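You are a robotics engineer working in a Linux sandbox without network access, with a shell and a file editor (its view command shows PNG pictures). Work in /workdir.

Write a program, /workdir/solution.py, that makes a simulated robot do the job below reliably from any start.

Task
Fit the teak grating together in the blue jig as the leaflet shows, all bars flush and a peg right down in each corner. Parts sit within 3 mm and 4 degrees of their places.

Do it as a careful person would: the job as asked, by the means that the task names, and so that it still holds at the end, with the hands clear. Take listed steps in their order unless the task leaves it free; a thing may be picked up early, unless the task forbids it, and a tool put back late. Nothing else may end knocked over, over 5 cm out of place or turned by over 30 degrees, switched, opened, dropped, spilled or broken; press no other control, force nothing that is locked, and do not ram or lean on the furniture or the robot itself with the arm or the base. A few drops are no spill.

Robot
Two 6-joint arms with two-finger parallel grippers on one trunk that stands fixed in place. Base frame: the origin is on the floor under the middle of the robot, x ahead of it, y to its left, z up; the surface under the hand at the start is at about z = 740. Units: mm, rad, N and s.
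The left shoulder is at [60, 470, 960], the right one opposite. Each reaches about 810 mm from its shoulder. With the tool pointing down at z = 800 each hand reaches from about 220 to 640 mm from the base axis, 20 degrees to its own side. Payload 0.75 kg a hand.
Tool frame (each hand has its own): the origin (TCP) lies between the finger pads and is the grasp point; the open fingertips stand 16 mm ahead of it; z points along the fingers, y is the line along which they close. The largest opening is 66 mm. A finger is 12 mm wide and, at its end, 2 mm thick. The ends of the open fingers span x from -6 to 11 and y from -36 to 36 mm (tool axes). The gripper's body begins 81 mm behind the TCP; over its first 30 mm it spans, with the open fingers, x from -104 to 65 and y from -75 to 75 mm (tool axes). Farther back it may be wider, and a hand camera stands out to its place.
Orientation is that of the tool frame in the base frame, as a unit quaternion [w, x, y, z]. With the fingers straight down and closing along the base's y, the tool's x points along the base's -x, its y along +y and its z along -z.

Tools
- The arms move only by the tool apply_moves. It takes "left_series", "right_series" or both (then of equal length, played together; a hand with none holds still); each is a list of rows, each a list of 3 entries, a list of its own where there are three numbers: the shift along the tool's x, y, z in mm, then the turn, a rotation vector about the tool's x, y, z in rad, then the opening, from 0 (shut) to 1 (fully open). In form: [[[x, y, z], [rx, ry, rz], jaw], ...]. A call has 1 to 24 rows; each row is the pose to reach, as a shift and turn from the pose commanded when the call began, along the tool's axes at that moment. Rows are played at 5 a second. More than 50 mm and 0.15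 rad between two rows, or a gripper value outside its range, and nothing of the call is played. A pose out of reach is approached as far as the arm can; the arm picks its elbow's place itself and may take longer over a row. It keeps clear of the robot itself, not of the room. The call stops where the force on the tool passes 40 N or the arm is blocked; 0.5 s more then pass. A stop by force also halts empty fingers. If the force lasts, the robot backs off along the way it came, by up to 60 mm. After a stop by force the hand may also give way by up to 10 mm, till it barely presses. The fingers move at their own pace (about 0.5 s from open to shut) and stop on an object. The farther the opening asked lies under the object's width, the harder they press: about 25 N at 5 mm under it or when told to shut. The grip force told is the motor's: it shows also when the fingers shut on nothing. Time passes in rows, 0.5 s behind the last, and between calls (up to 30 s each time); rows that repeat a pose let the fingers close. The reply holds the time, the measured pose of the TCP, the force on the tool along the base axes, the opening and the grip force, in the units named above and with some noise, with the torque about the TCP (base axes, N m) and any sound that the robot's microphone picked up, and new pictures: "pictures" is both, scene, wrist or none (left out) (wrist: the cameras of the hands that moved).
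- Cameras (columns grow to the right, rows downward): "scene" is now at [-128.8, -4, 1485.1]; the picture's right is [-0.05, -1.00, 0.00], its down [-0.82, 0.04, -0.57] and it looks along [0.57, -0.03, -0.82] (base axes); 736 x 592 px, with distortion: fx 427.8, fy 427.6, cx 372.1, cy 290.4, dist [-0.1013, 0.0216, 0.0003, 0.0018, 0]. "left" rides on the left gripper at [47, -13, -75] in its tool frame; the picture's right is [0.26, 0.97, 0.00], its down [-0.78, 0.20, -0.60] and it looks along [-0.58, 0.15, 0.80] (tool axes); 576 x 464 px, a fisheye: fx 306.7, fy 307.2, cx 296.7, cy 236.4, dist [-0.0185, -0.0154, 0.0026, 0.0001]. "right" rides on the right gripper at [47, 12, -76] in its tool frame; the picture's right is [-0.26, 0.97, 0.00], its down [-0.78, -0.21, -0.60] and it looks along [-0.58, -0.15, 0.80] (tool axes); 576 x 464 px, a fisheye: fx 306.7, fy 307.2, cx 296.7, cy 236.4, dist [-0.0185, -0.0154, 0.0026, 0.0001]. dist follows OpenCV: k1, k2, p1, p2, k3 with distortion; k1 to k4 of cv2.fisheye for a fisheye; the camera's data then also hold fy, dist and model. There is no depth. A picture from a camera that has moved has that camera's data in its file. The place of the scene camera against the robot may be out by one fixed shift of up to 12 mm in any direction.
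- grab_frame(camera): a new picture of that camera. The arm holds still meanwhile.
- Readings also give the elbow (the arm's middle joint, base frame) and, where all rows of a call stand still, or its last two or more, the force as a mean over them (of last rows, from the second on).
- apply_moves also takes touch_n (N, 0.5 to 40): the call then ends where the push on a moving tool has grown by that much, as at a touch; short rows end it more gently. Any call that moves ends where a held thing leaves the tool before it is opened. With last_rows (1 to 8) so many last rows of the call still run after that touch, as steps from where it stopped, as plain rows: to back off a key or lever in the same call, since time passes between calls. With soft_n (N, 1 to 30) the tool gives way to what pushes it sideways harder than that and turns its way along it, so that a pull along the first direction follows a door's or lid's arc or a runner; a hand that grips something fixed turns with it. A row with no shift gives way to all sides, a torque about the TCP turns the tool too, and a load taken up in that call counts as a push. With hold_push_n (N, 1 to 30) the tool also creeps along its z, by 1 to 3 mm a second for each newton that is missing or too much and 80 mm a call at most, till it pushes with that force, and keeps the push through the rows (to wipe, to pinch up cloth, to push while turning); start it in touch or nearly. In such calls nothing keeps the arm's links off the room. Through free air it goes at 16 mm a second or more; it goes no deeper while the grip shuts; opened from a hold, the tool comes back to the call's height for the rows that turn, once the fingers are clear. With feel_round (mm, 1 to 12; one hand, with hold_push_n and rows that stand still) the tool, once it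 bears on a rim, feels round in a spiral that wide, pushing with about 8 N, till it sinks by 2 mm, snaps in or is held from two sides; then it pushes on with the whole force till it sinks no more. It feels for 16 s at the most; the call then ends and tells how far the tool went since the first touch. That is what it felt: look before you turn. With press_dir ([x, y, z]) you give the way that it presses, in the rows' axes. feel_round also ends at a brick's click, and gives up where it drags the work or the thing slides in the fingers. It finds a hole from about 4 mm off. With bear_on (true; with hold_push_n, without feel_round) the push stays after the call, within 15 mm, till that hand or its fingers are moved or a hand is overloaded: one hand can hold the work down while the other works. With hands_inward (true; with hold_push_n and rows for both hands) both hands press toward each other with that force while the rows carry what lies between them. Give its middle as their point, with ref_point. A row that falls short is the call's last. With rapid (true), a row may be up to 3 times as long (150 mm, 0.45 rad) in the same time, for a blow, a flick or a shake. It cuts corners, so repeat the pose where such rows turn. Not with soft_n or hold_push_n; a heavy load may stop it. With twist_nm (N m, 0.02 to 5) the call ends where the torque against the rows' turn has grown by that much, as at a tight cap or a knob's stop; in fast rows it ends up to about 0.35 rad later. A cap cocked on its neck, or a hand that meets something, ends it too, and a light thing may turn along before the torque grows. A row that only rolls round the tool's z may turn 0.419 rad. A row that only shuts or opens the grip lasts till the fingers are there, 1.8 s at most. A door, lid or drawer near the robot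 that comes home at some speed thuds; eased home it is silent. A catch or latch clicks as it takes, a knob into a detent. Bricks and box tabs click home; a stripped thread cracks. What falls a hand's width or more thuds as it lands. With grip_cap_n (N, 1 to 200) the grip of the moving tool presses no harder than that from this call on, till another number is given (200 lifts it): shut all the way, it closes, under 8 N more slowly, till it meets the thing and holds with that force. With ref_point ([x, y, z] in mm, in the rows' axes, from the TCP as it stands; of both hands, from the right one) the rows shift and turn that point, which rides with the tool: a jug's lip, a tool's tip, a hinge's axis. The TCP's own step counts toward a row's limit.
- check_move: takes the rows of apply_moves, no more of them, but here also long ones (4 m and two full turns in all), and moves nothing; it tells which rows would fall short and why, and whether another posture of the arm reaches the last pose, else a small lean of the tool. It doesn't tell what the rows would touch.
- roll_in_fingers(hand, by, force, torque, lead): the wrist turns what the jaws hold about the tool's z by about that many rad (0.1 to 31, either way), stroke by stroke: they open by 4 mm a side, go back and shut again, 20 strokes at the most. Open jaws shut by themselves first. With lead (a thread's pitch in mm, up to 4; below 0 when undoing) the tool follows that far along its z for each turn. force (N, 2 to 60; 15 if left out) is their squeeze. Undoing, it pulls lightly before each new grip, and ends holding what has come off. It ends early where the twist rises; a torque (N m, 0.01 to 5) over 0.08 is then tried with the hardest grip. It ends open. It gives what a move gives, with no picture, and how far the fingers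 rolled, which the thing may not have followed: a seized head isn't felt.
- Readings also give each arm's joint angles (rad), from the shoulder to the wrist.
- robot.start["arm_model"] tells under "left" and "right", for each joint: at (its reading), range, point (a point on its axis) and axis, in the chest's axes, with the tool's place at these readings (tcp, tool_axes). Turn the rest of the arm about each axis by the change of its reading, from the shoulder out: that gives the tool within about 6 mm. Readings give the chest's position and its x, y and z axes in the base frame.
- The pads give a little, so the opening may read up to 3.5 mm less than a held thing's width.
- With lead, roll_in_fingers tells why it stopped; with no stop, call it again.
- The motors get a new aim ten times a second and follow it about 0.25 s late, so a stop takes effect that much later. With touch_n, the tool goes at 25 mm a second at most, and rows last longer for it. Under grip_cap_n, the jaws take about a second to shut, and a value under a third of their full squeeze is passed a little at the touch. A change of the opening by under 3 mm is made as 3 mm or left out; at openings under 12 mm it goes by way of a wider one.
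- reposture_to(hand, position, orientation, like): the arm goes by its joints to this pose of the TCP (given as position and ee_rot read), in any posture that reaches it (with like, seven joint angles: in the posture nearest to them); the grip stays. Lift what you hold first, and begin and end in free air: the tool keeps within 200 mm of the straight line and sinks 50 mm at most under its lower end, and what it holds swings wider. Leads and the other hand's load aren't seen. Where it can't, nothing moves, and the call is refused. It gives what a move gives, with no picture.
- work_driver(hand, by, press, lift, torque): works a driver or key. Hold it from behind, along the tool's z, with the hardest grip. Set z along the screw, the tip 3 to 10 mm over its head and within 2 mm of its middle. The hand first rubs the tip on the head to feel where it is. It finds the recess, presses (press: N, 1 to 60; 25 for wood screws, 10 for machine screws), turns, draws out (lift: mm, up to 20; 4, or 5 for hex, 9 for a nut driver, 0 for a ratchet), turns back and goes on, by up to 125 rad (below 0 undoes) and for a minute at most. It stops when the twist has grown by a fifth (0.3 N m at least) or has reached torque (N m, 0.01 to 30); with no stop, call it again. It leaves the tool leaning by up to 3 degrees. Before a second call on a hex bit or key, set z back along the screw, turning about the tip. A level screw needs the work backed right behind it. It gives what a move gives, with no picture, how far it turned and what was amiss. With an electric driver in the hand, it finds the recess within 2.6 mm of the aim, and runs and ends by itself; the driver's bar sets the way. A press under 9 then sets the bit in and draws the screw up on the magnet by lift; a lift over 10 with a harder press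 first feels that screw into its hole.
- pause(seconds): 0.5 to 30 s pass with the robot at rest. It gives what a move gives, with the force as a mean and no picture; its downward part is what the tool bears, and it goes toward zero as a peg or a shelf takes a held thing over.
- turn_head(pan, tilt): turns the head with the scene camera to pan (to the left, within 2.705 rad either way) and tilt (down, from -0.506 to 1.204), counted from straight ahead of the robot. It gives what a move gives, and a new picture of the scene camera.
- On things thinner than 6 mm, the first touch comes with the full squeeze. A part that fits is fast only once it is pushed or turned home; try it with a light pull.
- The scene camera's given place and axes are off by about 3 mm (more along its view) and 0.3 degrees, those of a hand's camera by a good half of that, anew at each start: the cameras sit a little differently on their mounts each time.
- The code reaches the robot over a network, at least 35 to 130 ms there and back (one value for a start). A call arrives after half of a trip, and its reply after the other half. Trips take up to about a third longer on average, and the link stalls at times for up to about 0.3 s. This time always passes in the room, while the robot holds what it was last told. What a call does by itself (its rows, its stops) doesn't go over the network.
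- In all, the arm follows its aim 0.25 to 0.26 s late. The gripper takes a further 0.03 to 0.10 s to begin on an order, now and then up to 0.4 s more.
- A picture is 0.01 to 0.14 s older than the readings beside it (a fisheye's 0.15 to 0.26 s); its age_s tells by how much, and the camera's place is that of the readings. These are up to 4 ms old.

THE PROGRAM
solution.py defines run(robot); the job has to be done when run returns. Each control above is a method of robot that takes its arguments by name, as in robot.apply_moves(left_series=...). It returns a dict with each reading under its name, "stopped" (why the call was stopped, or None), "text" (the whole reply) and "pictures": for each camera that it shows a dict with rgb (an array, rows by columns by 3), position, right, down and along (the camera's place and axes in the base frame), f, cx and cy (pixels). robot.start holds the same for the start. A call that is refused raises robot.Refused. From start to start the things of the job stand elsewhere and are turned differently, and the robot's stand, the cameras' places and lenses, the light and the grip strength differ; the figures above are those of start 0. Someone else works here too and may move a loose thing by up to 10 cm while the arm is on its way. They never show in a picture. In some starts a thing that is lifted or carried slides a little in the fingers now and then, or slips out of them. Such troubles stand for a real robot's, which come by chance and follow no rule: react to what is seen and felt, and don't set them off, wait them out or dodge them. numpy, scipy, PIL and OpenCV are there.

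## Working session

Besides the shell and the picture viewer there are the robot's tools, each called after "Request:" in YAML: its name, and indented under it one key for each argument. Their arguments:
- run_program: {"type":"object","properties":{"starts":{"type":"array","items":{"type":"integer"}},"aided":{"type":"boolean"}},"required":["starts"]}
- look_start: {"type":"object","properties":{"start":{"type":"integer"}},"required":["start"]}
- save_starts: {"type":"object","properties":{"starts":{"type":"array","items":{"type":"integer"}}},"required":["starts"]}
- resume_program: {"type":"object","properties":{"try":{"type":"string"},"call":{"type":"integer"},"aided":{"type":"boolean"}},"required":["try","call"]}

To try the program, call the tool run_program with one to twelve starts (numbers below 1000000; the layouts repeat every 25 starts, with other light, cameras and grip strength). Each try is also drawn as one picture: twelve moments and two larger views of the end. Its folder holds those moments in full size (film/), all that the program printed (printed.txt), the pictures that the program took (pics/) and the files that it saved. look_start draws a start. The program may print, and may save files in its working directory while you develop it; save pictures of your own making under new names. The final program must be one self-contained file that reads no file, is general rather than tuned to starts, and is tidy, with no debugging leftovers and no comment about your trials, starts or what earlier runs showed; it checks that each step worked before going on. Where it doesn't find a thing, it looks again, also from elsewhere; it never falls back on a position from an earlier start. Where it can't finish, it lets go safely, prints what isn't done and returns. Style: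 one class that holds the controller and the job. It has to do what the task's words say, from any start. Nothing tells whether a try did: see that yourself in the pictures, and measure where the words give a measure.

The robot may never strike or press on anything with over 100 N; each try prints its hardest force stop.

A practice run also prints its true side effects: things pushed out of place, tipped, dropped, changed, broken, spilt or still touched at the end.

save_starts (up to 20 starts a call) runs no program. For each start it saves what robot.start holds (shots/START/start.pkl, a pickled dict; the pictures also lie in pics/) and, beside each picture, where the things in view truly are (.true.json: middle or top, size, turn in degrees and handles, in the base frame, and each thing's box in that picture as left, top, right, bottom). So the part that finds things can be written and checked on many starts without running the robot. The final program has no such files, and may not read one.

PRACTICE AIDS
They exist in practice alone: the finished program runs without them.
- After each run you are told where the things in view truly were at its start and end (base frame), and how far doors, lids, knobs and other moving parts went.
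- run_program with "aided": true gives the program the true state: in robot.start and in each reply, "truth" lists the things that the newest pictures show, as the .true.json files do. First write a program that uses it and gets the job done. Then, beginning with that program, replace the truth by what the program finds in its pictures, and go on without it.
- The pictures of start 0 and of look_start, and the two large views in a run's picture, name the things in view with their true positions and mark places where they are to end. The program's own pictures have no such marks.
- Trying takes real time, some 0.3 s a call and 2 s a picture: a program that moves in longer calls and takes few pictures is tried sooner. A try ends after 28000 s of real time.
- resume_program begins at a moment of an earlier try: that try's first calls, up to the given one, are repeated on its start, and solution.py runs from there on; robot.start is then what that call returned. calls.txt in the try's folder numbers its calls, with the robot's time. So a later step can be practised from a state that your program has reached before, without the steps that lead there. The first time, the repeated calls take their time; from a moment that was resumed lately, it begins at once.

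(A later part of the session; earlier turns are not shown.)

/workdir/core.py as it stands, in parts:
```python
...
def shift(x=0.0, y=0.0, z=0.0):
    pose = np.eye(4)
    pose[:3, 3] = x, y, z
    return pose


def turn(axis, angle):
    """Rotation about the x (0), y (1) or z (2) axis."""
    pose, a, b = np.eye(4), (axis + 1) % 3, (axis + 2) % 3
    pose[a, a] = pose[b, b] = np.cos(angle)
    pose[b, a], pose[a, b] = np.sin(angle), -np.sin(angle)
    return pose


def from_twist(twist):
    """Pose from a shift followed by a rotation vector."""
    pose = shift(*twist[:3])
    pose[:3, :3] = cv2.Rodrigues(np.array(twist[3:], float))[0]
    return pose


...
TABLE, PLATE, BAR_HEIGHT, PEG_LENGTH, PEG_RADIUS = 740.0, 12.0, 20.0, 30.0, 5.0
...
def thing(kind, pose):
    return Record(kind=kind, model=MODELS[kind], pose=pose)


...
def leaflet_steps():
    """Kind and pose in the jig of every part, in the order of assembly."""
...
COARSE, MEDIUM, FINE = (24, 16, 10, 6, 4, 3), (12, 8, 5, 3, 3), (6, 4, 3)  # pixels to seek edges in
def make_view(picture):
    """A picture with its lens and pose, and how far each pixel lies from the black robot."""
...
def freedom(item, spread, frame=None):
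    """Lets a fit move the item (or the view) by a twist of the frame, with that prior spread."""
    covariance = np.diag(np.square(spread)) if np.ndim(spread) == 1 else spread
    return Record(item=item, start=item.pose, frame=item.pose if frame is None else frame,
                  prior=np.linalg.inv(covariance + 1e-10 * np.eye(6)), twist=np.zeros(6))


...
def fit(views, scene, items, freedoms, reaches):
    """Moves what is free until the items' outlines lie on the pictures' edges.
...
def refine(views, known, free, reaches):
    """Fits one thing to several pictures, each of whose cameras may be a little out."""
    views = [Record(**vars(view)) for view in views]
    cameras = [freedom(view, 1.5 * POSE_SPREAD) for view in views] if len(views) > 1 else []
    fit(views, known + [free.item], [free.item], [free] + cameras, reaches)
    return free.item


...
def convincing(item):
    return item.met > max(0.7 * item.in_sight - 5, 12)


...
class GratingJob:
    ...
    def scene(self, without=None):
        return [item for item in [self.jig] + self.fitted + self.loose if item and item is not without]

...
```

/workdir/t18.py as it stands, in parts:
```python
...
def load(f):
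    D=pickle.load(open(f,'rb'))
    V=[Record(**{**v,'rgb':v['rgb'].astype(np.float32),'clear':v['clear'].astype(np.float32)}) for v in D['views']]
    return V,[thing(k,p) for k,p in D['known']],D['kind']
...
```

```bash
cd /workdir && cat src/c_vision.py; cat t41.py; cat mont.py
```

```text
# ---------------------------------------------------------------------------- pictures

POSE_SPREAD = np.array([0.7, 0.7, 0.7, 0.003, 0.003, 0.003])  # of a calibrated hand camera
COARSE, MEDIUM, FINE = (24, 16, 10, 6, 4, 3), (12, 8, 5, 3, 3), (6, 4, 3)  # pixels to seek edges in


def make_view(picture):
    """A picture with its lens and pose, and how far each pixel lies from the black robot."""
    rgb = picture["rgb"].astype(np.float32)
    smooth = cv2.GaussianBlur(rgb, (0, 0), 1.2)
    red, green, blue = np.moveaxis(smooth, 2, 0)
    value = smooth.max(2)
    dark = (value < 0.36 * np.percentile(value, 85)) & (red < 1.22 * green + 2) & (blue < 1.45 * red + 4)
    dark = cv2.morphologyEx(dark.astype(np.uint8), cv2.MORPH_OPEN, np.ones((7, 7), np.uint8))
    pose = shift(*picture["position"])
    axes = np.array([picture["right"], picture["down"], picture["along"]], float).T
    pose[:3, :3] = Rotation.from_matrix(axes).as_matrix()
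    return Record(rgb=rgb, pose=pose, fisheye=picture["model"] == "fisheye",
                  focal=np.array([picture["f"], picture["fy"]]), dist=np.array(picture["dist"], float),
                  centre=np.array([picture["cx"], picture["cy"]]),
                  clear=cv2.distanceTransform(np.pad(1 - dark, 1), cv2.DIST_L2, 3)[1:-1, 1:-1])


def project(view, points):
    """Pixels of points in the base frame; what lies behind the camera lands far outside."""
    local, k = carry(inverse(view.pose), points), view.dist
    if view.fisheye:
        radius = np.maximum(np.hypot(local[..., 0], local[..., 1]), 1e-9)
        angle = np.arctan2(radius, local[..., 2])
        bent = angle * np.polyval([*k[::-1], 1], np.minimum(angle ** 2, 2))
        return local[..., :2] * (bent / radius)[..., None] * view.focal + view.centre
    x, y = np.moveaxis(local[..., :2] / np.maximum(local[..., 2:], 1e-3), -1, 0)
    r2 = np.minimum(x * x + y * y, 3)
    gain = np.polyval([k[4], k[1], k[0], 1], r2)
    return np.stack([x * gain + 2 * k[2] * x * y + k[3] * (r2 + 2 * x * x),
                     y * gain + 2 * k[3] * x * y + k[2] * (r2 + 2 * y * y)], -1) * view.focal + view.centre


def rays(view, pixels):
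    """Directions in the base frame through a list of pixels."""
    flat = (pixels - view.centre) / view.focal
    if view.fisheye:
        angle = bent = np.linalg.norm(flat, axis=1, keepdims=True)
        for _ in range(6):
            angle = bent / np.polyval([*view.dist[::-1], 1], np.minimum(angle ** 2, 2))
        local = np.c_[unit(flat) * np.sin(angle), np.cos(angle)]
    else:
        flat = cv2.undistortPoints(flat[:, None], np.eye(3), view.dist)[:, 0]
        local = unit(np.c_[flat, np.ones(len(flat))])
    return local @ view.pose[:3, :3].T


def sample(image, pixels):
    """The image at a two-dimensional array of pixels; zero outside it."""
    return cv2.remap(image, np.clip(pixels, -9, 9999).astype(np.float32), None, cv2.INTER_LINEAR)


def chroma(rgb):
    logs = np.log(rgb + 6)
    return logs[..., ::2] - logs[..., 1:2]


def cast(scene, origin, directions):
    """Range, material, index and levelness of what each ray meets first; else the pale table."""
    nearest, level = np.full(len(directions), np.inf), np.ones(len(directions))
    material, index = np.full(len(directions), PALE), np.full(len(directions), -1)
    for i, item in enumerate(scene):
        axes = item.pose[:3, :3] @ item.model.axes.T
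        slabs = item.model.slabs - (origin - item.pose[:3, 3]) @ axes
        rate = 1 / (directions @ axes + 1e-12)
        a, b = slabs[:, 0].min(0) * rate, slabs[:, 1].max(0) * rate
        near = np.flatnonzero(np.maximum(np.minimum(a, b).max(1), 0) < np.maximum(a, b).min(1))
        a, b = slabs[:, 0] * rate[near, None], slabs[:, 1] * rate[near, None]
        faces = np.minimum(a, b)
        enter, leave = faces.max(2), np.maximum(a, b).min(2)
        enter[(enter >= leave) | (enter <= 0)] = np.inf
        hit = np.flatnonzero(enter.min(1) < nearest[near])
        ray, first = near[hit], enter[hit].argmin(1)
        nearest[ray], material[ray], index[ray] = enter[hit, first], item.model.materials[first], i
        level[ray] = abs(axes[2, faces[hit, first].argmax(1)])
    return nearest, material, index, level


def outline(view, scene, item, spacing, shading=True):
    """Points on the item's edges where the camera should see another material or a side in shade."""
    shape, eye = item.model, carry(inverse(item.pose), view.pose[:3, 3])
    facing = np.einsum("ejk,ek->ej", shape.normals, eye - shape.edges[:, 0]) > 0
    upward, shading = shape.normals @ item.pose[2, :3], shading and shape.materials[0] == TEAK
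    crease = shading & facing.all(1) & (upward.max(1) > 0.6) & (upward.min(1) < 0.4)
    outward = (shape.normals * np.where(crease[:, None] & (upward > 0.6), -1, 1)[..., None]).sum(1)
    edge = np.flatnonzero((facing[:, 0] != facing[:, 1]) | crease)
    a, b = shape.edges[edge, 0], shape.edges[edge, 1]
    closest = np.linalg.norm(np.array([a, b, (a + b) / 2]) - eye, axis=2).min(0)
    counts = np.round(np.linalg.norm(b - a, axis=1) / closest * view.focal[0] / spacing).astype(int)
    if not counts.any():
        return None
    edge, a, b = (np.repeat(values, counts, 0) for values in (edge, a, b))
    local = a + (b - a) * np.concatenate([(np.arange(n) + 0.5) / n for n in counts if n])[:, None]
    pixel, ahead, outside = project(view, carry(item.pose, np.array(
        [local, local + 0.5 * unit(b - a), local + 0.3 * outward[edge]])))
    normal = unit((ahead - pixel)[:, ::-1] * [1, -1])
    normal *= np.sign(((outside - pixel) * normal).sum(1))[:, None]
    distance = np.linalg.norm(local - eye, axis=1)
    own, spans = shape.edge_material[edge], (local @ shape.axes.T)[:, None]
    within = ((spans > shape.slabs[:, 0] - 0.01) & (spans < shape.slabs[:, 1] + 0.01)).all(2)
    seam = (within & (shape.materials == own[:, None])).sum(1) > 1
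    keep = ~seam & (sample(view.clear, pixel[None])[0] > 4)
    keep &= np.linalg.norm(ahead - pixel, axis=1) * distance > 0.1 * view.focal[0]
    if not keep.any():
        return None
    own, local, pixel, normal, distance = (v[keep] for v in (own, local, pixel, normal, distance))
    probes = rays(view, np.concatenate([pixel + step * normal for step in (2.2, 3.8, -2.2)]))
    ranges, material, index, level = (v.reshape(3, -1) for v in cast(scene, view.pose[:3, 3], probes))
    me = [other is item for other in scene].index(True)
    shaded = shading & (material[0] == own) & (level[:2].max(0) < 0.4) & (level[2] > 0.6)
    keep = (shaded | (material[0] != own)) & (material[1] == material[0]) & (material[2] == own) & (index[2] == me)
    keep &= (ranges[0] > distance - np.where(index[0] == me, 8, 2)) & (ranges[2] > distance - 25)
    if not keep.any():
        return None
    contrast = CHROMA[own] - CHROMA[material[0]]
    weights = contrast @ [[1, -1, 0], [0, -1, 1]] / ((contrast ** 2).sum(1)[:, None] + 1e-9)
    weights[shaded] = 1 / (3 * SHADE)
    return Record(view=view, item=item, local=local[keep], pixel=pixel[keep], normal=normal[keep],
                  weights=weights[keep], shaded=shaded[keep], lit=level[2, keep] > 0.6,
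                  under_hand=distance[keep] < 130)


def steepest(profiles):
    """Where each profile rises most, in samples from its middle."""
    rise = np.diff(profiles, axis=1)
    rise = np.maximum(rise - 0.25 * rise.max(1, keepdims=True), 0) + 1e-9
    return rise @ (np.arange(rise.shape[1]) - (rise.shape[1] - 1) / 2) / rise.sum(1)


def seek_edges(contour, reach):
    """Looks across each contour point for the expected change of colour."""
    view, steps, rows = contour.view, np.arange(-reach - 4, reach + 5), np.arange(len(contour.pixel))
    lines = contour.pixel[:, None] + steps[:, None] * contour.normal[:, None]
    along = (contour.normal[:, ::-1] * [-1, 1])[:, None]
    colours = sum(sample(view.rgb, lines + k * along) for k in (-1.2, 0, 1.2)) / 3
    free = sample(view.clear, lines) > 2
    likeness = np.einsum("nsk,nk->ns", np.log(colours + 6), contour.weights)

    def at(values, k):
        return values[:, 4 + k:len(steps) - 4 + k]
    change = sum(at(likeness, -k) - at(likeness, k) for k in (1, 2, 3)) / 3
    change *= at(free, -3) & at(free, 0) & at(free, 3)
    either = contour.shaded & contour.under_hand  # in the hand's shadow a top may be the darker face
    change[either] = abs(change[either])
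    best = (np.minimum(change, 1 + 0.2 * change) * (1 - 0.35 * (steps[4:-4] / reach) ** 2)).argmax(1)
    near = colours[rows[:, None], best[:, None] + np.arange(1, 8)]
    inner, outer = unit(near[:, :2].mean(1)), unit(near[:, -2:].mean(1))
    alike = (inner * outer).sum(1)[:, None]
    telling = np.where(contour.lit[:, None], outer * alike - inner, outer - inner * alike)
    telling[contour.shaded] = (near[:, -1] - near[:, 0])[contour.shaded]
    offset = best - reach + steepest(np.einsum("nsk,nk->ns", near, telling))
    contour.found = (change[rows, best] > 0.33) & (best > 0) & (best < 2 * reach)
    contour.seen = contour.pixel + contour.normal * offset[:, None]


def misfit(view, points, normals, seen):
    """Pixel error across each edge, and its change with a move of the edge's point."""
    pixels = project(view, points + np.r_[np.zeros((1, 3)), 0.05 * np.eye(3)][:, None])
    across = (pixels * normals).sum(2)
    return (seen * normals).sum(1) - across[0], (across[1:] - across[0]).T / 0.05


def twist_gradient(frame, points, gradient):
    """Turns a gradient for moves of points into one for a twist of the frame they ride on."""
    gradient = gradient @ frame[:3, :3]
    return np.c_[gradient, np.cross(carry(inverse(frame), points), gradient)]


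def freedom(item, spread, frame=None):
    """Lets a fit move the item (or the view) by a twist of the frame, with that prior spread."""
    covariance = np.diag(np.square(spread)) if np.ndim(spread) == 1 else spread
    return Record(item=item, start=item.pose, frame=item.pose if frame is None else frame,
                  prior=np.linalg.inv(covariance + 1e-10 * np.eye(6)), twist=np.zeros(6))


def resting(item, slide, spin):
    """The freedom of a thing that rests on a level surface."""
    return freedom(item, [slide, slide, 0, 0, 0, spin], shift(*item.pose[:3, 3]))


def fit(views, scene, items, freedoms, reaches):
    """Moves what is free until the items' outlines lie on the pictures' edges.

    Each item is told how many of its contour points are in sight and how many were met.
    Returns the information that the pictures hold on the twists.
    """
    twists = np.concatenate([free.twist for free in freedoms])
    prior = np.zeros((len(twists), len(twists)))
    for k, free in enumerate(freedoms):
        prior[6 * k:6 * k + 6, 6 * k:6 * k + 6] = free.prior
    information = 0 * prior
    for reach in reaches:
        contours = [outline(view, scene, item, 4 if reach < 6 else 6, reach <= 12)
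                    for view in views for item in items]
        contours = [contour for contour in contours if contour]
        for contour in contours:
            seek_edges(contour, reach)
        for sharpness in (1, 1.5, 2.5):
            scale = max(0.5, reach / 3 / sharpness)
            information, pull = 0 * prior, -prior @ twists
            for item in items:
                item.in_sight = item.met = 0
            for contour in contours:
                view, points = contour.view, carry(contour.item.pose, contour.local)
                error, gradient = misfit(view, points, contour.normal, contour.seen)
                rows = np.zeros((len(error), len(twists)))
                for k, free in enumerate(freedoms):
                    if free.item is view or free.item is contour.item:
                        rows[:, 6 * k:6 * k + 6] = twist_gradient(
                            free.frame, points, -gradient if free.item is view else gradient)
                weight = contour.found / (1 + (error / scale) ** 2) ** 2 / (2 * scale) ** 2
                information += rows.T @ (rows * weight[:, None])
                pull += rows.T @ (weight * error)
                contour.item.in_sight += len(error)
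                contour.item.met += int((contour.found & (abs(error) < 1.3)).sum())
            twists += np.linalg.solve(information + prior, pull)
            for free, twist in zip(freedoms, twists.reshape(-1, 6)):
                free.item.pose = free.frame @ from_twist(twist) @ inverse(free.frame) @ free.start
    return information


def refine(views, known, free, reaches):
    """Fits one thing to several pictures, each of whose cameras may be a little out."""
    views = [Record(**vars(view)) for view in views]
    cameras = [freedom(view, 1.5 * POSE_SPREAD) for view in views] if len(views) > 1 else []
    fit(views, known + [free.item], [free.item], [free] + cameras, reaches)
    return free.item


def agreement(item):
    """Share of the item's expected contour that the last fit met."""
    return item.met / (item.in_sight + 5)


def convincing(item):
    return item.met > max(0.7 * item.in_sight - 5, 12)


def fit_mount(picture, nominal, opening):
    """The hand camera's pose in the tool frame, from the outline of the open fingers."""
    view, lines = make_view(picture), []
    for s in (-1, 1):
        far, near = np.array([[x, s * (opening / 2 + 0.07), FINGER_TIP] for x in (-1.43, 8.4)])
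        lines += [(far, [-0.356, 0.097 * s, -1], 2, 26, [-1, -3 * s, 0]),
                  (far, [1, 0, 0], 2, 8, [0, -s, 1]),
                  (near + [0, 2.09 * s, 0], [0.2, 0.432 * s, -1], 2, 26, [1, s, 0.5])]
    points, tangents, outward = np.concatenate(
        [[[start + t * np.array(way), way, out] for t in np.linspace(first, last, 8)]
         for start, way, first, last, out in lines]).transpose(1, 0, 2)
    grey, rows = view.rgb.mean(2), np.arange(len(points))
    prior, twist = np.diag([1.5 ** -2] * 3 + [0.003 ** -2] * 3), np.zeros(6)
    view.pose = nominal
    for reach in (20, 16, 12, 8, 6, 4, 3, 3):
        pixel, ahead, outside = project(view, np.array(
            [points, points + 0.3 * tangents, points + 0.2 * outward]))
        normal = unit((ahead - pixel)[:, ::-1] * [1, -1])
        normal *= np.sign(((outside - pixel) * normal).sum(1))[:, None]
        shades = sample(grey, pixel[:, None] + np.arange(-reach - 3, reach + 4)[:, None] * normal[:, None])
        rise = np.log((shades[:, 5:-1] + 10) / (shades[:, 1:-5] + 10))
        best = rise.argmax(1)
        offset = best - reach + steepest(shades[rows[:, None], best[:, None] + np.arange(7)])
        error, gradient = misfit(view, points, normal, pixel + normal * offset[:, None])
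        gradient = twist_gradient(nominal, points, -gradient)
        weight = 4 * (rise.max(1) > 0.6) / (1 + (error / max(0.5, reach / 3)) ** 2) ** 2
        twist += np.linalg.solve(gradient.T @ (gradient * weight[:, None]) + prior,
                                 gradient.T @ (weight * error) - prior @ twist)
        view.pose = nominal @ from_twist(twist)
    return view.pose, np.mean(abs(error) < 1)


import glob,json,cv2,numpy as np
from core import *
from mont import mont
def overview(run):
    f=sorted(glob.glob(run+'/pics/*_scene.png'))[1]
    pic=json.load(open(f[:-4]+'.json')); pic['rgb']=cv2.imread(f)[...,::-1].copy(); pic.setdefault('model','pinhole')
    return make_view(pic)
RUNS=sorted(glob.glob('runs/03[789]_start*'))
if __name__=='__main__':
    ims=[]
    for r in RUNS[::2][:12]:
        v=overview(r); j=find_jig(v)
        im=from_above(v,v.rgb,TABLE)[::-1,::-1,::-1].astype(np.uint8).copy()
        cv2.putText(im,r[9:]+str(j.pose[:2,3].round()),(5,25),0,.9,(0,255,255),2); ims.append(im)
    mont(ims,'v/m1.jpg',3,.65)
import sys,cv2,numpy as np
def mont(files,out,cols=2,scale=1.0,rot=False):
    ims=[]
    for f in files:
        im=cv2.imread(f) if isinstance(f,str) else f
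        if rot: im=cv2.rotate(im,cv2.ROTATE_180)
        im=cv2.resize(im,None,fx=scale,fy=scale,interpolation=cv2.INTER_CUBIC)
        if isinstance(f,str): cv2.putText(im,f.split('/')[-1],(5,18),0,0.55,(0,255,255),1)
        ims.append(im)
    h=max(i.shape[0] for i in ims); w=max(i.shape[1] for i in ims)
    ims=[cv2.copyMakeBorder(i,0,h-i.shape[0],0,w-i.shape[1],0) for i in ims]
    while len(ims)%cols: ims.append(np.zeros_like(ims[0]))
    cv2.imwrite(out,np.vstack([np.hstack(ims[i:i+cols]) for i in range(0,len(ims),cols)]))
if __name__=='__main__':
    mont(sys.argv[5:],sys.argv[1],int(sys.argv[2]),float(sys.argv[3]),int(sys.argv[4]))
```

```bash
cd /workdir && R=runs/044_start48133; ls $R; head -5 $R/calls.txt | cut -c1-300; ls $R/pics | head -5; ls $R/pics | tail -3; cat $R/pics/400_*.json | head -30; cat src/d_search.py
```

```text
calls.txt
film
film.png
pics
printed.txt
solution.py
1 0.8 s reposture_to
2 1.7 s reposture_to
3 4.7 s apply_moves
4 9.1 s apply_moves
5 9.1 s grab_frame
000_left.json
000_left.png
000_right.json
000_right.png
000_scene.json
995_right.png
998_right.json
998_right.png
{"position": [454.3, 54.9, 898.8], "right": [-0.4704, 0.8817, 0.0351], "down": [0.7071, 0.3528, 0.6128], "along": [0.528, 0.3131, -0.7895], "f": 306.7, "cx": 296.7, "cy": 236.4, "fy": 307.2, "dist": [-0.0185, -0.0154, 0.0026, 0.0001], "model": "fisheye", "age_s": 0.163}# ---------------------------------------------------------------------------- searching the table

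CELL = 2.0
GRID_START = np.array([150.0, -760.0])
GRID = np.stack(np.meshgrid(np.arange(400), np.arange(760), indexing="ij"), -1) * CELL + GRID_START


def from_above(view, image, z):
    """The image laid onto the table's grid at height z; rows run along x, columns along y."""
    return sample(image, project(view, np.dstack([GRID, np.broadcast_to(z, GRID.shape[:2])])))


def likeness(view, material):
    """Per pixel 0 for the pale table and 1 for the material, whatever the colour cast."""
    colours = chroma(cv2.GaussianBlur(view.rgb, (0, 0), 0.6))
    bright = view.rgb[..., 1] > np.percentile(view.rgb[..., 1], 75)
    contrast = CHROMA[material] - CHROMA[PALE]
    share = (colours - np.median(colours[bright], axis=0)) @ contrast / (contrast @ contrast)
    return np.where(view.clear > 1, share, 0).astype(np.float32)


def find_jig(view):
    blue = (from_above(view, likeness(view, BLUE), TABLE + PLATE) > 0.55).astype(np.uint8)
    blue = cv2.morphologyEx(blue, cv2.MORPH_OPEN, np.ones((3, 3), np.uint8))
    _, labels, stats, _ = cv2.connectedComponentsWithStats(blue)
    for label in 1 + np.argsort(-stats[1:, cv2.CC_STAT_AREA])[:3]:
        centre, size, angle = cv2.minAreaRect(GRID[labels == label].astype(np.float32))
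        yaw = np.radians(angle + 90 * (size[0] < size[1])) % np.pi
        jig = thing("jig", shift(*centre, TABLE) @ turn(2, yaw))
        fit([view], [jig], [jig], [resting(jig, 20, 0.1)], (8, 5, 3, 3))
        if jig.met > 30 and agreement(jig) > 0.5:
            return jig
    return None


def find_leaflet(view, jig):
    """A box that fills the room of the white leaflet, which leans back behind the jig."""
    offset = GRID - jig.pose[:2, 3]
    white = from_above(view, likeness(view, BLUE), TABLE) > 0.2
    white &= (offset[..., 0] > 135) & (abs(offset[..., 1]) < 450)
    white = cv2.morphologyEx(white.astype(np.uint8), cv2.MORPH_OPEN, np.ones((5, 5), np.uint8))
    count, labels, stats, _ = cv2.connectedComponentsWithStats(white)
    if count < 2 or stats[1:, cv2.CC_STAT_AREA].max() < 3000:
        return shift(*jig.pose[:3, 3] + [140, 0, 0]) @ turn(1, 0.5) @ shift(100, 0, 120), np.array([100, 260, 220])
    white = labels == 1 + stats[1:, cv2.CC_STAT_AREA].argmax()
    columns = np.flatnonzero(white.any(0))
    front = GRID[white.argmax(0)[columns], columns]
    slope = np.median(front[20:, 0] - front[:-20, 0]) / (20 * CELL)
    depth = front[:, 0] - slope * front[:, 1]
    ends = front[abs(depth - np.median(depth)) < 12][[0, -1]]
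    face = shift(*ends.mean(0), TABLE) @ turn(2, -np.arctan(slope)) @ turn(1, 0.5)
    return face @ shift(100, 0, 120), np.array([100, np.linalg.norm(ends[1] - ends[0]) / 2 + 15, 220])


def oblongs(evidence, sizes, turns, least):
    """Places where an oblong of one of the sizes stands out: score, size and pose, best first."""
    side, found = int(np.hypot(*evidence.shape)), []
    for yaw in np.arange(turns) * np.pi / turns:
        # The map is turned so that an oblong of this heading runs along its columns.
        axes = turn(2, yaw)[:2, :2]
        origin = np.array(evidence.shape) / 2 - axes @ [side / 2, side / 2]
        turned = cv2.warpAffine(evidence, np.c_[axes[::-1, ::-1], origin[::-1]], (side, side),
                                flags=cv2.INTER_LINEAR | cv2.WARP_INVERSE_MAP)
        for size in sizes:
            length, width = (int(extent / CELL) | 1 for extent in size)
            strip, cap = (cv2.blur(np.maximum(turned, 0), shape) for shape in ((3, length), (width, 3)))
            rim = sum(np.roll(strip, s * (width // 2 + 4), 1) + np.roll(cap, s * (length // 2 + 4), 0)
                      for s in (-1, 1))
            score = cv2.blur(turned, (width, length)) - 0.35 * rim
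            peaks = (score > least) & (score == cv2.dilate(score, np.ones((11, 7), np.uint8)))
            found += [(score[tuple(cell)], size,
                       shift(*GRID_START + CELL * (origin + axes @ cell)) @ turn(2, yaw))
                      for cell in np.argwhere(peaks)]
    return sorted(found, key=lambda match: -match[0])


def surface(known, points):
    """Height of the table, or of the known things on it, at the points (x, y)."""
    eye, flat = np.array([500, 0, 1e6]), points.reshape(-1, 2)
    directions = unit(np.c_[flat, np.full(len(flat), TABLE)] - eye)
    heights = eye[2] + cast(known, eye, directions)[0] * directions[:, 2]
    return np.maximum(heights, TABLE).reshape(points.shape[:-1])


def settled(kind, place, known):
    """The plane on which a bar would come to rest if let down at that place."""
    reach, slopes = MODELS[kind].half[0] - 3, np.linspace(-0.4, 0.4, 81)
    along = np.linspace(-reach, reach, 61)
    heights = surface(known, place[:2, 3] + along[:, None] * place[:2, 0])
    middles = (heights - slopes[:, None] * along).max(1)
    return shift(z=middles.min()) @ place @ turn(1, -np.arctan(slopes[middles.argmin()]))


def overlaps(item, others):
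    """Whether much of the item's long axis runs through the others."""
    axis = np.eye(3)[item.model.half.argmax()] * (item.model.half - 4)
    spine = carry(item.pose, np.linspace(-1, 1, 31)[:, None] * axis)
    return np.mean(gaps(spine, boxes_of(others), -np.inf) < 1) > 0.3


def teak_marks(view, known):
    """Per pixel: how surely it shows no teak, and how surely teak of no known thing."""
    teak = np.clip(2.5 * (likeness(view, TEAK) - 0.15), 0, 1)
    pixels = np.indices(teak.shape)[::-1].reshape(2, -1).T.astype(float)
    expected = (cast(known, view.pose[:3, 3], rays(view, pixels))[1] == TEAK).reshape(teak.shape)
    expected = cv2.dilate(expected.astype(np.uint8), np.ones((7, 7) if view.fisheye else (3, 3)))
    return np.dstack([(1 - teak) * (view.clear > 2), teak * (1 - expected)]).astype(np.float32)


def fit_bar(views, kinds, place, known):
    """The bar, of whichever kind and on whichever face, that best fits at about that place."""
    guesses, several = [], len(views) > 1
    level, tilting = [6, 6, 0, 0, 0, 0.04], [6, 6, 5, 0.25, 0.05, 0.04]
    trials = [(level, 0, 0, 0)] + [(tilting, 0, sink, cant) for sink in (0, 8) for cant in (0, 0.5)]
    trials += [(tilting, slide, 0, 0) for slide in (-14, 14, -28, 28)]
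    for spread, slide, sink, cant in trials if several else trials[:1]:
        plane = shift(z=-sink) @ settled(kinds[0], place @ shift(slide), known)
        for kind, roll in product(kinds, cant + np.arange(4 if several else 1)):
            bar = thing(kind, lying(kind, plane, roll))
            free = freedom(bar, spread, bar.pose @ turn(0, -roll * np.pi / 2))
            guesses.append(refine(views, known, free, COARSE[1:] if several else (4, 3, 3)))
        if max(map(agreement, guesses)) > 0.82 or max(bar.met for bar in guesses) < 30:
            break
    return max(guesses, key=agreement)


def find_bars(views, kinds, known):
    """Finds bars of these kinds, best match first.

    One view serves for bars upright on the table; several also tell how they lie, and on what.
    """
    if not kinds:
        return []
    marks, layers, floor = [teak_marks(view, known) for view in views], [], surface(known, GRID)
    several = len(views) > 1
    for z in TABLE + np.arange(7, 57 if several else 15, 7):
        none, new = np.max([from_above(view, mark, z) for view, mark in zip(views, marks)], 0).transpose(2, 0, 1)
        none = np.maximum(none, z < floor)
        layers.append((1 - none) * new - 0.3 * several * none)
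    teak = np.minimum(layers[1:], layers[:-1]).max(0)
    if several:
        teak *= np.min([np.linalg.norm(GRID - view.pose[:2, 3], axis=2) for view in views], axis=0) < 340
    bars, left, failures = [], list(kinds), []
    for _, (length, _), place in oblongs(teak, {(2 * MODELS[kind].half[0], 22) for kind in kinds}, 60,
                                         0.12 if several else 0.25):
        wanted = [kind for kind in sorted(set(left)) if 2 * MODELS[kind].half[0] == length]
        middle = place[:2, 3] + np.linspace(-80, 80, 9)[:, None] * place[:2, 0]
        fresh = len(failures) < 8 and all(abs(middle - other).max() > 9 for other in failures)
        if wanted and fresh and np.mean(surface(bars, middle) > TABLE + 1) < 0.3:
            bar = fit_bar(views, wanted, place, known + bars)
            if bar.met > 20 * len(views) and agreement(bar) > 0.55 + 0.1 * several and not overlaps(bar, known + bars):
                bars.append(bar)
                left.remove(bar.kind)
            else:
                failures.append(middle)
    return bars


def oak_marks(view):
    """Per pixel up to 1 where a small thing is yellower than its surroundings, but not teak."""
    oak, teak = likeness(view, OAK), likeness(view, TEAK)
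    reddish = cv2.dilate((teak > 0.15 + 0.42 * np.maximum(oak, 0)).astype(np.uint8), np.ones((3, 3)))
    ground = cv2.medianBlur((np.clip(oak + 1, 0.9, 2) * 120).astype(np.uint8), 61) / 120 - 1
    return (np.clip(2.5 * (oak - np.minimum(ground, 0.4)), 0, 1) * (1 - reddish)).astype(np.float32)


def peg_guesses(views, floor):
    """Poses of pegs that might stand or lie on the floor, from where the views agree on oak."""
    levels = []
    for z in (floor + height for height in (PEG_RADIUS, PEG_LENGTH / 2, PEG_LENGTH - 4)):
        total, weights = 0, 0.02
        for view in views:
            seen = from_above(view, np.dstack([oak_marks(view), (view.clear > 2).astype(np.float32)]), z)
            offset = np.linalg.norm(GRID - view.pose[:2, 3], axis=2)
            weight = seen[..., 1] * (150 / np.hypot(offset, view.pose[2, 3] - z)) ** 2
            total, weights = total + weight * np.sqrt(seen[..., 0]), weights + weight
        levels.append(((total / weights) ** 2).astype(np.float32))
    return ([place @ shift(z=PEG_LENGTH / 2) for _, _, place
             in oblongs(np.minimum(levels[1], levels[2]), [(6, 6)], 1, 0.3)[:8]]
            + [place @ shift(z=PEG_RADIUS) @ turn(1, np.pi / 2) for _, _, place
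               in oblongs(levels[0], [(26, 6)], 18, 0.3)[:12]])


def find_pegs(views, known):
    """Finds pegs on the table, in the rack or on the known things, best match first."""
    poses = [shift(z=TABLE) @ pose for pose in peg_guesses(views, TABLE)]
    poses += [shift(z=floor) @ pose for pose in peg_guesses(views, surface(known, GRID))
              for floor in surface(known, pose[None, :2, 3]) if floor > TABLE + 1]
    guesses, pegs = [thing("peg", pose) for pose in poses], []
    for peg in guesses:
        nearest = sorted(views, key=lambda view: np.linalg.norm(view.pose[:3, 3] - peg.pose[:3, 3]))
        refine(nearest[:4], known, resting(peg, 2.5, 0.25), (5, 3, 3) if peg.pose[2, 2] > 0.5 else MEDIUM)
    for peg in sorted(guesses, key=agreement, reverse=True):
        solid_things = [item for item in known + pegs if item.kind != "jig" or peg.pose[2, 2] < 0.5]
        if agreement(peg) > 0.4 and not overlaps(peg, solid_things):
            pegs.append(peg)
    return pegs


# ---------------------------------------------------------------------------- keeping clear


def boxes_of(items):
    """Pose and half size of a box round each solid of the items."""
    boxes = []
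    for item in items:
        if item.kind == "peg":
            boxes.append((item.pose, item.model.half))
        else:
            boxes += [(item.pose @ shift(*(low + high) / 2), (high - low) / 2)
                      for low, high in item.model.slabs]
    return boxes


def gaps(points, boxes, floor=TABLE):
    """Distance of each point from the nearest box or the floor; negative inside."""
    nearest = points[:, 2] - floor
    middle = points.mean(0)
    extent = np.linalg.norm(points - middle, axis=1).max() + 40
    for pose, half in boxes:
        if (abs((middle - pose[:3, 3]) @ pose[:3, :3]) - half).max() < extent:
            nearest = np.minimum(nearest, (abs((points - pose[:3, 3]) @ pose[:3, :3]) - half).max(1))
    return nearest


def cage(low, high, spacing):
    """Points on the surface of a box."""
    ticks = [np.linspace(a, b, int(np.ceil((b - a) / spacing)) + 1) for a, b in zip(low, high)]
    points = np.array(list(product(*ticks)))
    return points[((points == low) | (points == high)).any(1)]


HAND_BODY = np.concatenate([cage((-30, -75, -105), (30, 75, -80), 15),
                            cage((30, -25, -98), (66, 25, -70), 12),
                            cage((-105, -22, -140), (-50, 22, -103), 20),
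                            cage((-40, -40, -230), (40, 40, -105), 40)])
ROBOT_BODY = [(shift(0, 0, 700), np.array([178, 640, 150]))]
ROBOT_BODY += [(shift(*shoulder(side)), np.array([90, 90, 110])) for side in (1, -1)]


def finger_points(opening):
    """Points on both fingers, in the tool frame."""
    return np.array([[x, s * (opening / 2 + y), FINGER_TIP - t]
                     for t in (0, 4, 8, 13, 19, 26, 34, 43, 52, 62, 72, 85) for s in (-1, 1)
                     for x in np.linspace(-1.5 - 0.4 * t, 8.5 + 0.25 * t, 2 + t // 14)
                     for y in (0, min(2.1 + 0.43 * t, 28))])


def stance(side, pose):
    """A pose as the wrist's bearing, range and height, and the hand's yaw, pitch and lean."""
    wrist = pose[:3, 3] - HAND * pose[:3, 2] - shoulder(side)
    yaw, lean, pitch = Rotation.from_matrix((pose @ hand_down(0))[:3, :3]).as_euler("ZXY")
    yaw = (yaw - heading(wrist) + np.pi) % (2 * np.pi) - np.pi
    return np.array([heading(wrist), np.hypot(*wrist[:2]), wrist[2], yaw, -pitch, lean])


def from_stance(side, bearing, distance, height, yaw, pitch, lean):
    wrist = shoulder(side) + [distance * np.cos(bearing), distance * np.sin(bearing), height]
    return shift(*wrist) @ hand_down(bearing + yaw, pitch, lean) @ shift(z=HAND)


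def route(side, start, goal, rise, retreat, lead):
    """Poses from start to goal that keep a load level, arched up and toward the shoulder.

    lead is the share of the way that is covered while the hand rises, and while it sinks.
    """
    first, last, arch = stance(side, start), stance(side, goal), np.array([0, -retreat, rise, 0, 0, 0])
    corners = [first, first + lead * (last - first) + arch, last - lead * (last - first) + arch, last]
    poses = []
    for a, b in zip(corners, corners[1:]):
        length = np.linalg.norm(from_stance(side, *b)[:3, 3] - from_stance(side, *a)[:3, 3])
        bearing, _, _, yaw, pitch, lean = b - a
        count = int(max(length / 28, (abs(bearing + yaw) + np.hypot(pitch, lean)) / 0.085, abs(yaw) / 0.12)) + 1
        poses += [from_stance(side, *point) for point in np.linspace(a, b, count + 1)[1:]]
    return poses
```

```bash
cd /workdir && R=runs/044_start48133; ls $R/pics | grep scene.png | sort -n | head -12; python - <<'EOF'
import glob,json,numpy as np
R='runs/044_start48133'
fs=sorted(glob.glob(R+'/pics/*t.json'),key=lambda f:int(f.split('/')[-1].split('_')[0]))
sc=sorted(int(f.split('/')[-1].split('_')[0]) for f in glob.glob(R+'/pics/*scene.json'))
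print(sc[:10])
for f in fs:
    n=int(f.split('/')[-1].split('_')[0])
    if 395<n<560:
        p=json.load(open(f)); pos=np.array(p['position']); al=np.array(p['along'])
        t=(pos[2]-770)/-al[2]
        print(f.split('/')[-1][:-5],pos.round().astype(int).tolist(),(pos+t*al)[:2].round().astype(int).tolist(),end=' | ')
EOF
```

```text
000_scene.png
006_scene.png
466_scene.png
575_scene.png
858_scene.png
1005_scene.png
1140_scene.png
1259_scene.png
1409_scene.png
1552_scene.png
1605_scene.png
1725_scene.png
[0, 6, 466, 575, 858, 1005, 1140, 1259, 1409, 1552]
399_left [434, 105, 851] [688, 134] | 400_left [454, 55, 899] [540, 106] | 402_left [527, 230, 900] [550, 144] | 406_right [566, -417, 863] [589, -228] | 407_right [565, -416, 834] [582, -287] | 408_right [568, -416, 830] [584, -292] | 412_right [564, -417, 849] [582, -259] | 413_right [398, -83, 871] [426, 103] | 414_right [477, -82, 871] [503, 104] | 415_right [478, -81, 856] [501, 79] | 416_right [478, -80, 854] [500, 83] | 417_right [479, -80, 852] [501, 75] | 418_right [479, -80, 852] [502, 76] | 420_right [478, -81, 847] [498, 62] | 424_right [477, -82, 888] [506, 133] | 425_right [466, -100, 905] [462, 1] | 428_right [336, 30, 908] [424, 5] | 432_left [476, 164, 909] [498, 8] | 433_left [478, 162, 878] [495, 41] | 434_left [478, 160, 876] [498, 39] | 435_left [478, 159, 877] [498, 36] | 439_left [476, 160, 894] [496, 23] | 440_left [373, 57, 868] [494, 79] | 441_left [453, 56, 871] [574, 78] | 442_left [455, 55, 858] [564, 74] | 443_left [455, 54, 849] [554, 72] | 444_left [454, 54, 849] [552, 71] | 446_left [454, 55, 837] [538, 69] | 450_left [453, 56, 878] [586, 80] | 452_left [427, 32, 900] [518, 78] | 454_left [535, 183, 906] [556, 90] | 457_right [666, -281, 826] [963, -237] | 459_right [667, -280, 800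] [842, -254] | 463_right [603, -282, 828] [919, -239] | 467_right [596, -368, 902] [646, -282] | 469_right [557, -190, 905] [615, -255] | 470_right [421, -299, 946] [616, -271] | 471_right [522, -279, 976] [597, -276] | 473_left [327, 236, 948] [522, 152] | 475_right [357, -108, 949] [524, 7] | 478_right [625, -156, 858] [677, -292] | 479_right [626, -155, 829] [661, -247] | 480_right [626, -155, 824] [659, -239] | 484_right [623, -156, 846] [666, -273] | 486_right [396, -83, 867] [422, 93] | 487_right [477, -81, 869] [503, 99] | 488_right [478, -79, 855] [500, 81] | 489_right [478, -79, 850] [500, 73] | 491_right [478, -79, 845] [497, 60] | 495_right [478, -81, 882] [505, 123] | 496_right [465, -101, 905] [462, 1] | 498_right [337, 30, 909] [425, 4] | 503_left [475, 177, 894] [500, -39] | 504_left [477, 176, 864] [496, 11] | 505_left [477, 175, 859] [496, 19] | 509_left [475, 176, 881] [494, -13] | 510_left [362, 8, 859] [539, 31] | 511_left [441, 7, 859] [613, 30] | 512_left [441, 4, 844] [593, 25] | 513_left [440, 4, 840] [584, 23] | 515_left [439, 7, 828] [562, 22] | 516_left [440, 5, 823] [549, 20] | 520_left [440, 5, 861] [624, 32] | 521_left [403, 9, 898] [494, 49] | 523_left [520, 156, 906] [535, 63] | 524_left [328, 235, 946] [520, 151] | 527_right [355, -110, 950] [522, 4] | 530_left [318, 32, 880] [425, -87] | 531_left [318, 31, 848] [393, -53] | 532_left [319, 30, 842] [389, -50] | 538_left [319, 31, 862] [407, -69] | 539_left [574, 229, 883] [738, 212] | 540_left [577, 229, 874] [731, 211] | 541_left [576, 230, 863] [712, 214] | 543_left [575, 230, 846] [683, 218] | 547_left [572, 230, 881] [724, 214] | 548_left [531, 147, 901] [606, 216] | 550_left [586, 326, 900] [627, 246] | 554_right [260, 49, 845] [603, 164] | 555_right [261, 52, 814] [475, 122] | 556_right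 [261, 54, 811] [466, 123] | 
```

```bash
cd /workdir && R=runs/044_start48133/pics; ls $R | grep png | sort -n | awk -F_ '$1>=554 && $1<=620' | tr '\n' ' '; python mont.py v/m1.jpg 4 0.75 0 $(ls $R/*t.png | awk -F'[/_]' '$5>=562 && $5<=582' | sort -t/ -k4 -n | head -12)
```

```text
554_right.png 555_right.png 556_right.png 560_right.png 561_right.png 562_right.png 563_right.png 565_right.png 566_right.png 570_right.png 571_right.png 573_right.png 575_scene.png 577_right.png 579_right.png 580_right.png 581_right.png 582_right.png 584_right.png 585_right.png 586_right.png 587_right.png 589_right.png 590_right.png 591_right.png 594_left.png 596_left.png 597_left.png 598_left.png 599_left.png 601_left.png 602_left.png 603_left.png 605_right.png 608_right.png 609_right.png 610_right.png 611_right.png 613_right.png 614_right.png 615_right.png 617_left.png 619_left.png 620_left.png 
```

View /workdir/v/m1.jpg

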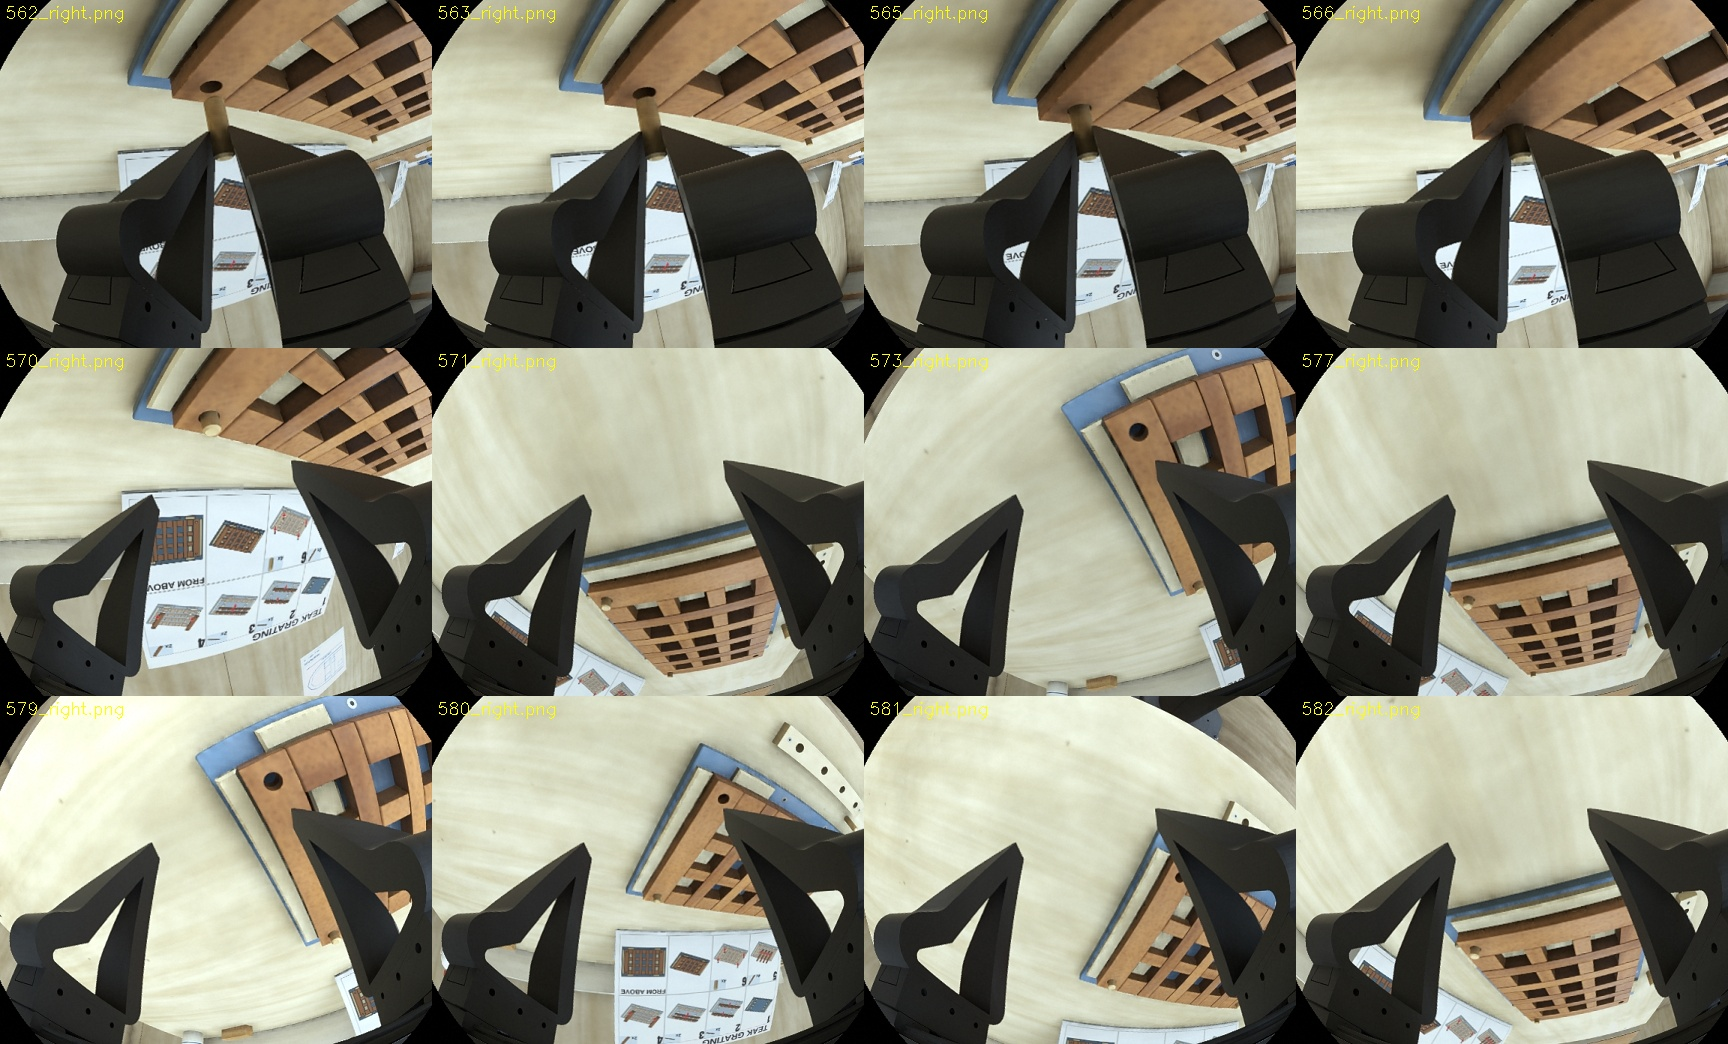

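```bash
cd /workdir && cat > t46lib.py <<'EOF'
import sys,glob,json,cv2,numpy as np
from core import *
from mont import mont
def world(cx,cy):
    jig=thing('jig',shift(cx,cy,TABLE)@turn(2,np.pi/2))
    parts=[thing(k,jig.pose@p) for k,p in leaflet_steps()]
    return jig,[p for p in parts if p.kind!='peg'],[p for p in parts if p.kind=='peg']
def load(f,known):
    pic=json.load(open(f[:-4]+'.json')); pic['rgb']=cv2.imread(f)[...,::-1].copy()
    v=make_view(pic); g=v.pose; best=None
    for tilt in ((0,0),(.08,0),(-.08,0),(0,.08),(0,-.08)):
        v.pose=g@from_twist([0,0,0,*tilt,0])
        fit([v],known,known,[freedom(v,[15,15,15,.08,.08,.08])],(30,24,16,12,8,5,3,3))
        s=sum(i.met for i in known)/(1+sum(i.in_sight for i in known))
        if not best or s>best[0]: best=s,v.pose
        if s>.7: break
    v.pose=best[1]; v.share=best[0]; v.name=f.split('/')[-1][:-4]
    return v
def measure(pose,views,known):
    peg=thing('peg',pose)
    return refine(views,known,freedom(peg,[2,2,4,.03,.03,.02],shift(*pose[:3,3])),MEDIUM)
EOF
cat > t46.py <<'EOF'
from t46lib import *
jig,bars,pegs=world(565,90); known=[jig]+bars
place=min(pegs,key=lambda p:np.linalg.norm(p.pose[:2,3]-[646,-41])).pose
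R='runs/044_start48133/pics/'
V={n:load(R+f'{n}_right.png',known) for n in (570,571,573,577,579,580,581,560)}
for n,v in V.items():
    p=measure(place,[v],known); print(n,round(v.share,2),'dist',round(np.linalg.norm(v.pose[:3,3]-place[:3,3])),p.met,p.in_sight,(p.pose-place)[:3,3].round(1))
for grp in ((571,573),(570,571,573),(577,579,580,581)):
  for z in (0,6,12):
    p=measure(shift(z=z)@place,[V[n] for n in grp],known); print(grp,z,p.met,p.in_sight,convincing(p),(p.pose-place)[:3,3].round(1))
EOF
python t46.py; cat src/b_parts.py | sed -n 1,200p | grep -n -i "peg" ; cat src/a_geom.py | sed -n 1,400p | grep -n "def " 
```

```text
570 0.88 dist 134 10 24 [ 0.4 -0.   0.5]
571 0.95 dist 239 6 13 [ 0.5 -0.3  0.1]
573 0.94 dist 244 5 8 [-0.1  0.  -0.7]
577 0.95 dist 239 6 13 [ 0.8 -0.4  0.3]
579 0.95 dist 244 6 14 [-0.1 -0.1 -0.7]
580 0.92 dist 318 0 6 [0. 0. 0.]
581 0.92 dist 315 1 6 [ 0.2 -0.4 -0. ]
560 0.93 dist 422 0 2 [0. 0. 0.]
(571, 573) 0 11 19 False [ 0.3  0.  -0.4]
(571, 573) 6 5 28 False [-0.4  0.7  5.5]
(571, 573) 12 4 37 False [ 0.5  0.1 11.7]
(570, 571, 573) 0 18 42 False [ 0.6  0.4 -0.2]
(570, 571, 573) 6 10 59 False [0.6 0.2 5.8]
(570, 571, 573) 12 11 75 False [ 0.6  0.1 11.7]
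(577, 579, 580, 581) 0 13 34 False [-0.1 -0.2 -0.4]
(577, 579, 580, 581) 6 9 51 False [-0.2 -0.4  5.2]
(577, 579, 580, 581) 12 4 71 False [ 0.4 -0.3 12. ]
3:TABLE, PLATE, BAR_HEIGHT, PEG_LENGTH, PEG_RADIUS = 740.0, 12.0, 20.0, 30.0, 5.0
42:    """The plate, long along x, with its fences and guide blocks, and the peg rack before it."""
63:def peg_model():
67:    rings = [around * (PEG_RADIUS - inset) + [0, 0, end * (PEG_LENGTH / 2 - back)]
69:    peg = model([solid(rings)], [OAK], np.r_[around[:8], [[0, 0, 1]]])
70:    peg.half = np.array([PEG_RADIUS, PEG_RADIUS, PEG_LENGTH / 2])
71:    return peg
74:MODELS = {"jig": jig_model(), "peg": peg_model(),
77:BARS = [kind for kind in MODELS if kind not in ("jig", "peg")]
97:    return steps + [("peg", shift(x, y, PLATE + PEG_LENGTH / 2))
18:def shift(x=0.0, y=0.0, z=0.0):
24:def turn(axis, angle):
32:def from_twist(twist):
39:def to_twist(pose):
43:def inverse(pose):
50:def carry(pose, points):
54:def difference(pose, reference):
60:def heading(vector):
64:def unit(vectors):
68:def hand_down(yaw, pitch=0.0, lean=0.0):
85:def shoulder(side):
90:def forward(side, q):
97:def backward(side, pose):
111:def gravity_loads(q):
118:def joint_errors(q, errors):
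124:def friction_lag(q):
131:def resting_lag(q):
136:def base_error(side, errors):
140:def true_forward(side, q, errors):
145:def true_backward(side, pose, errors):
150:def slack(q):
155:def jacobian(function, x, step=1e-5):
```

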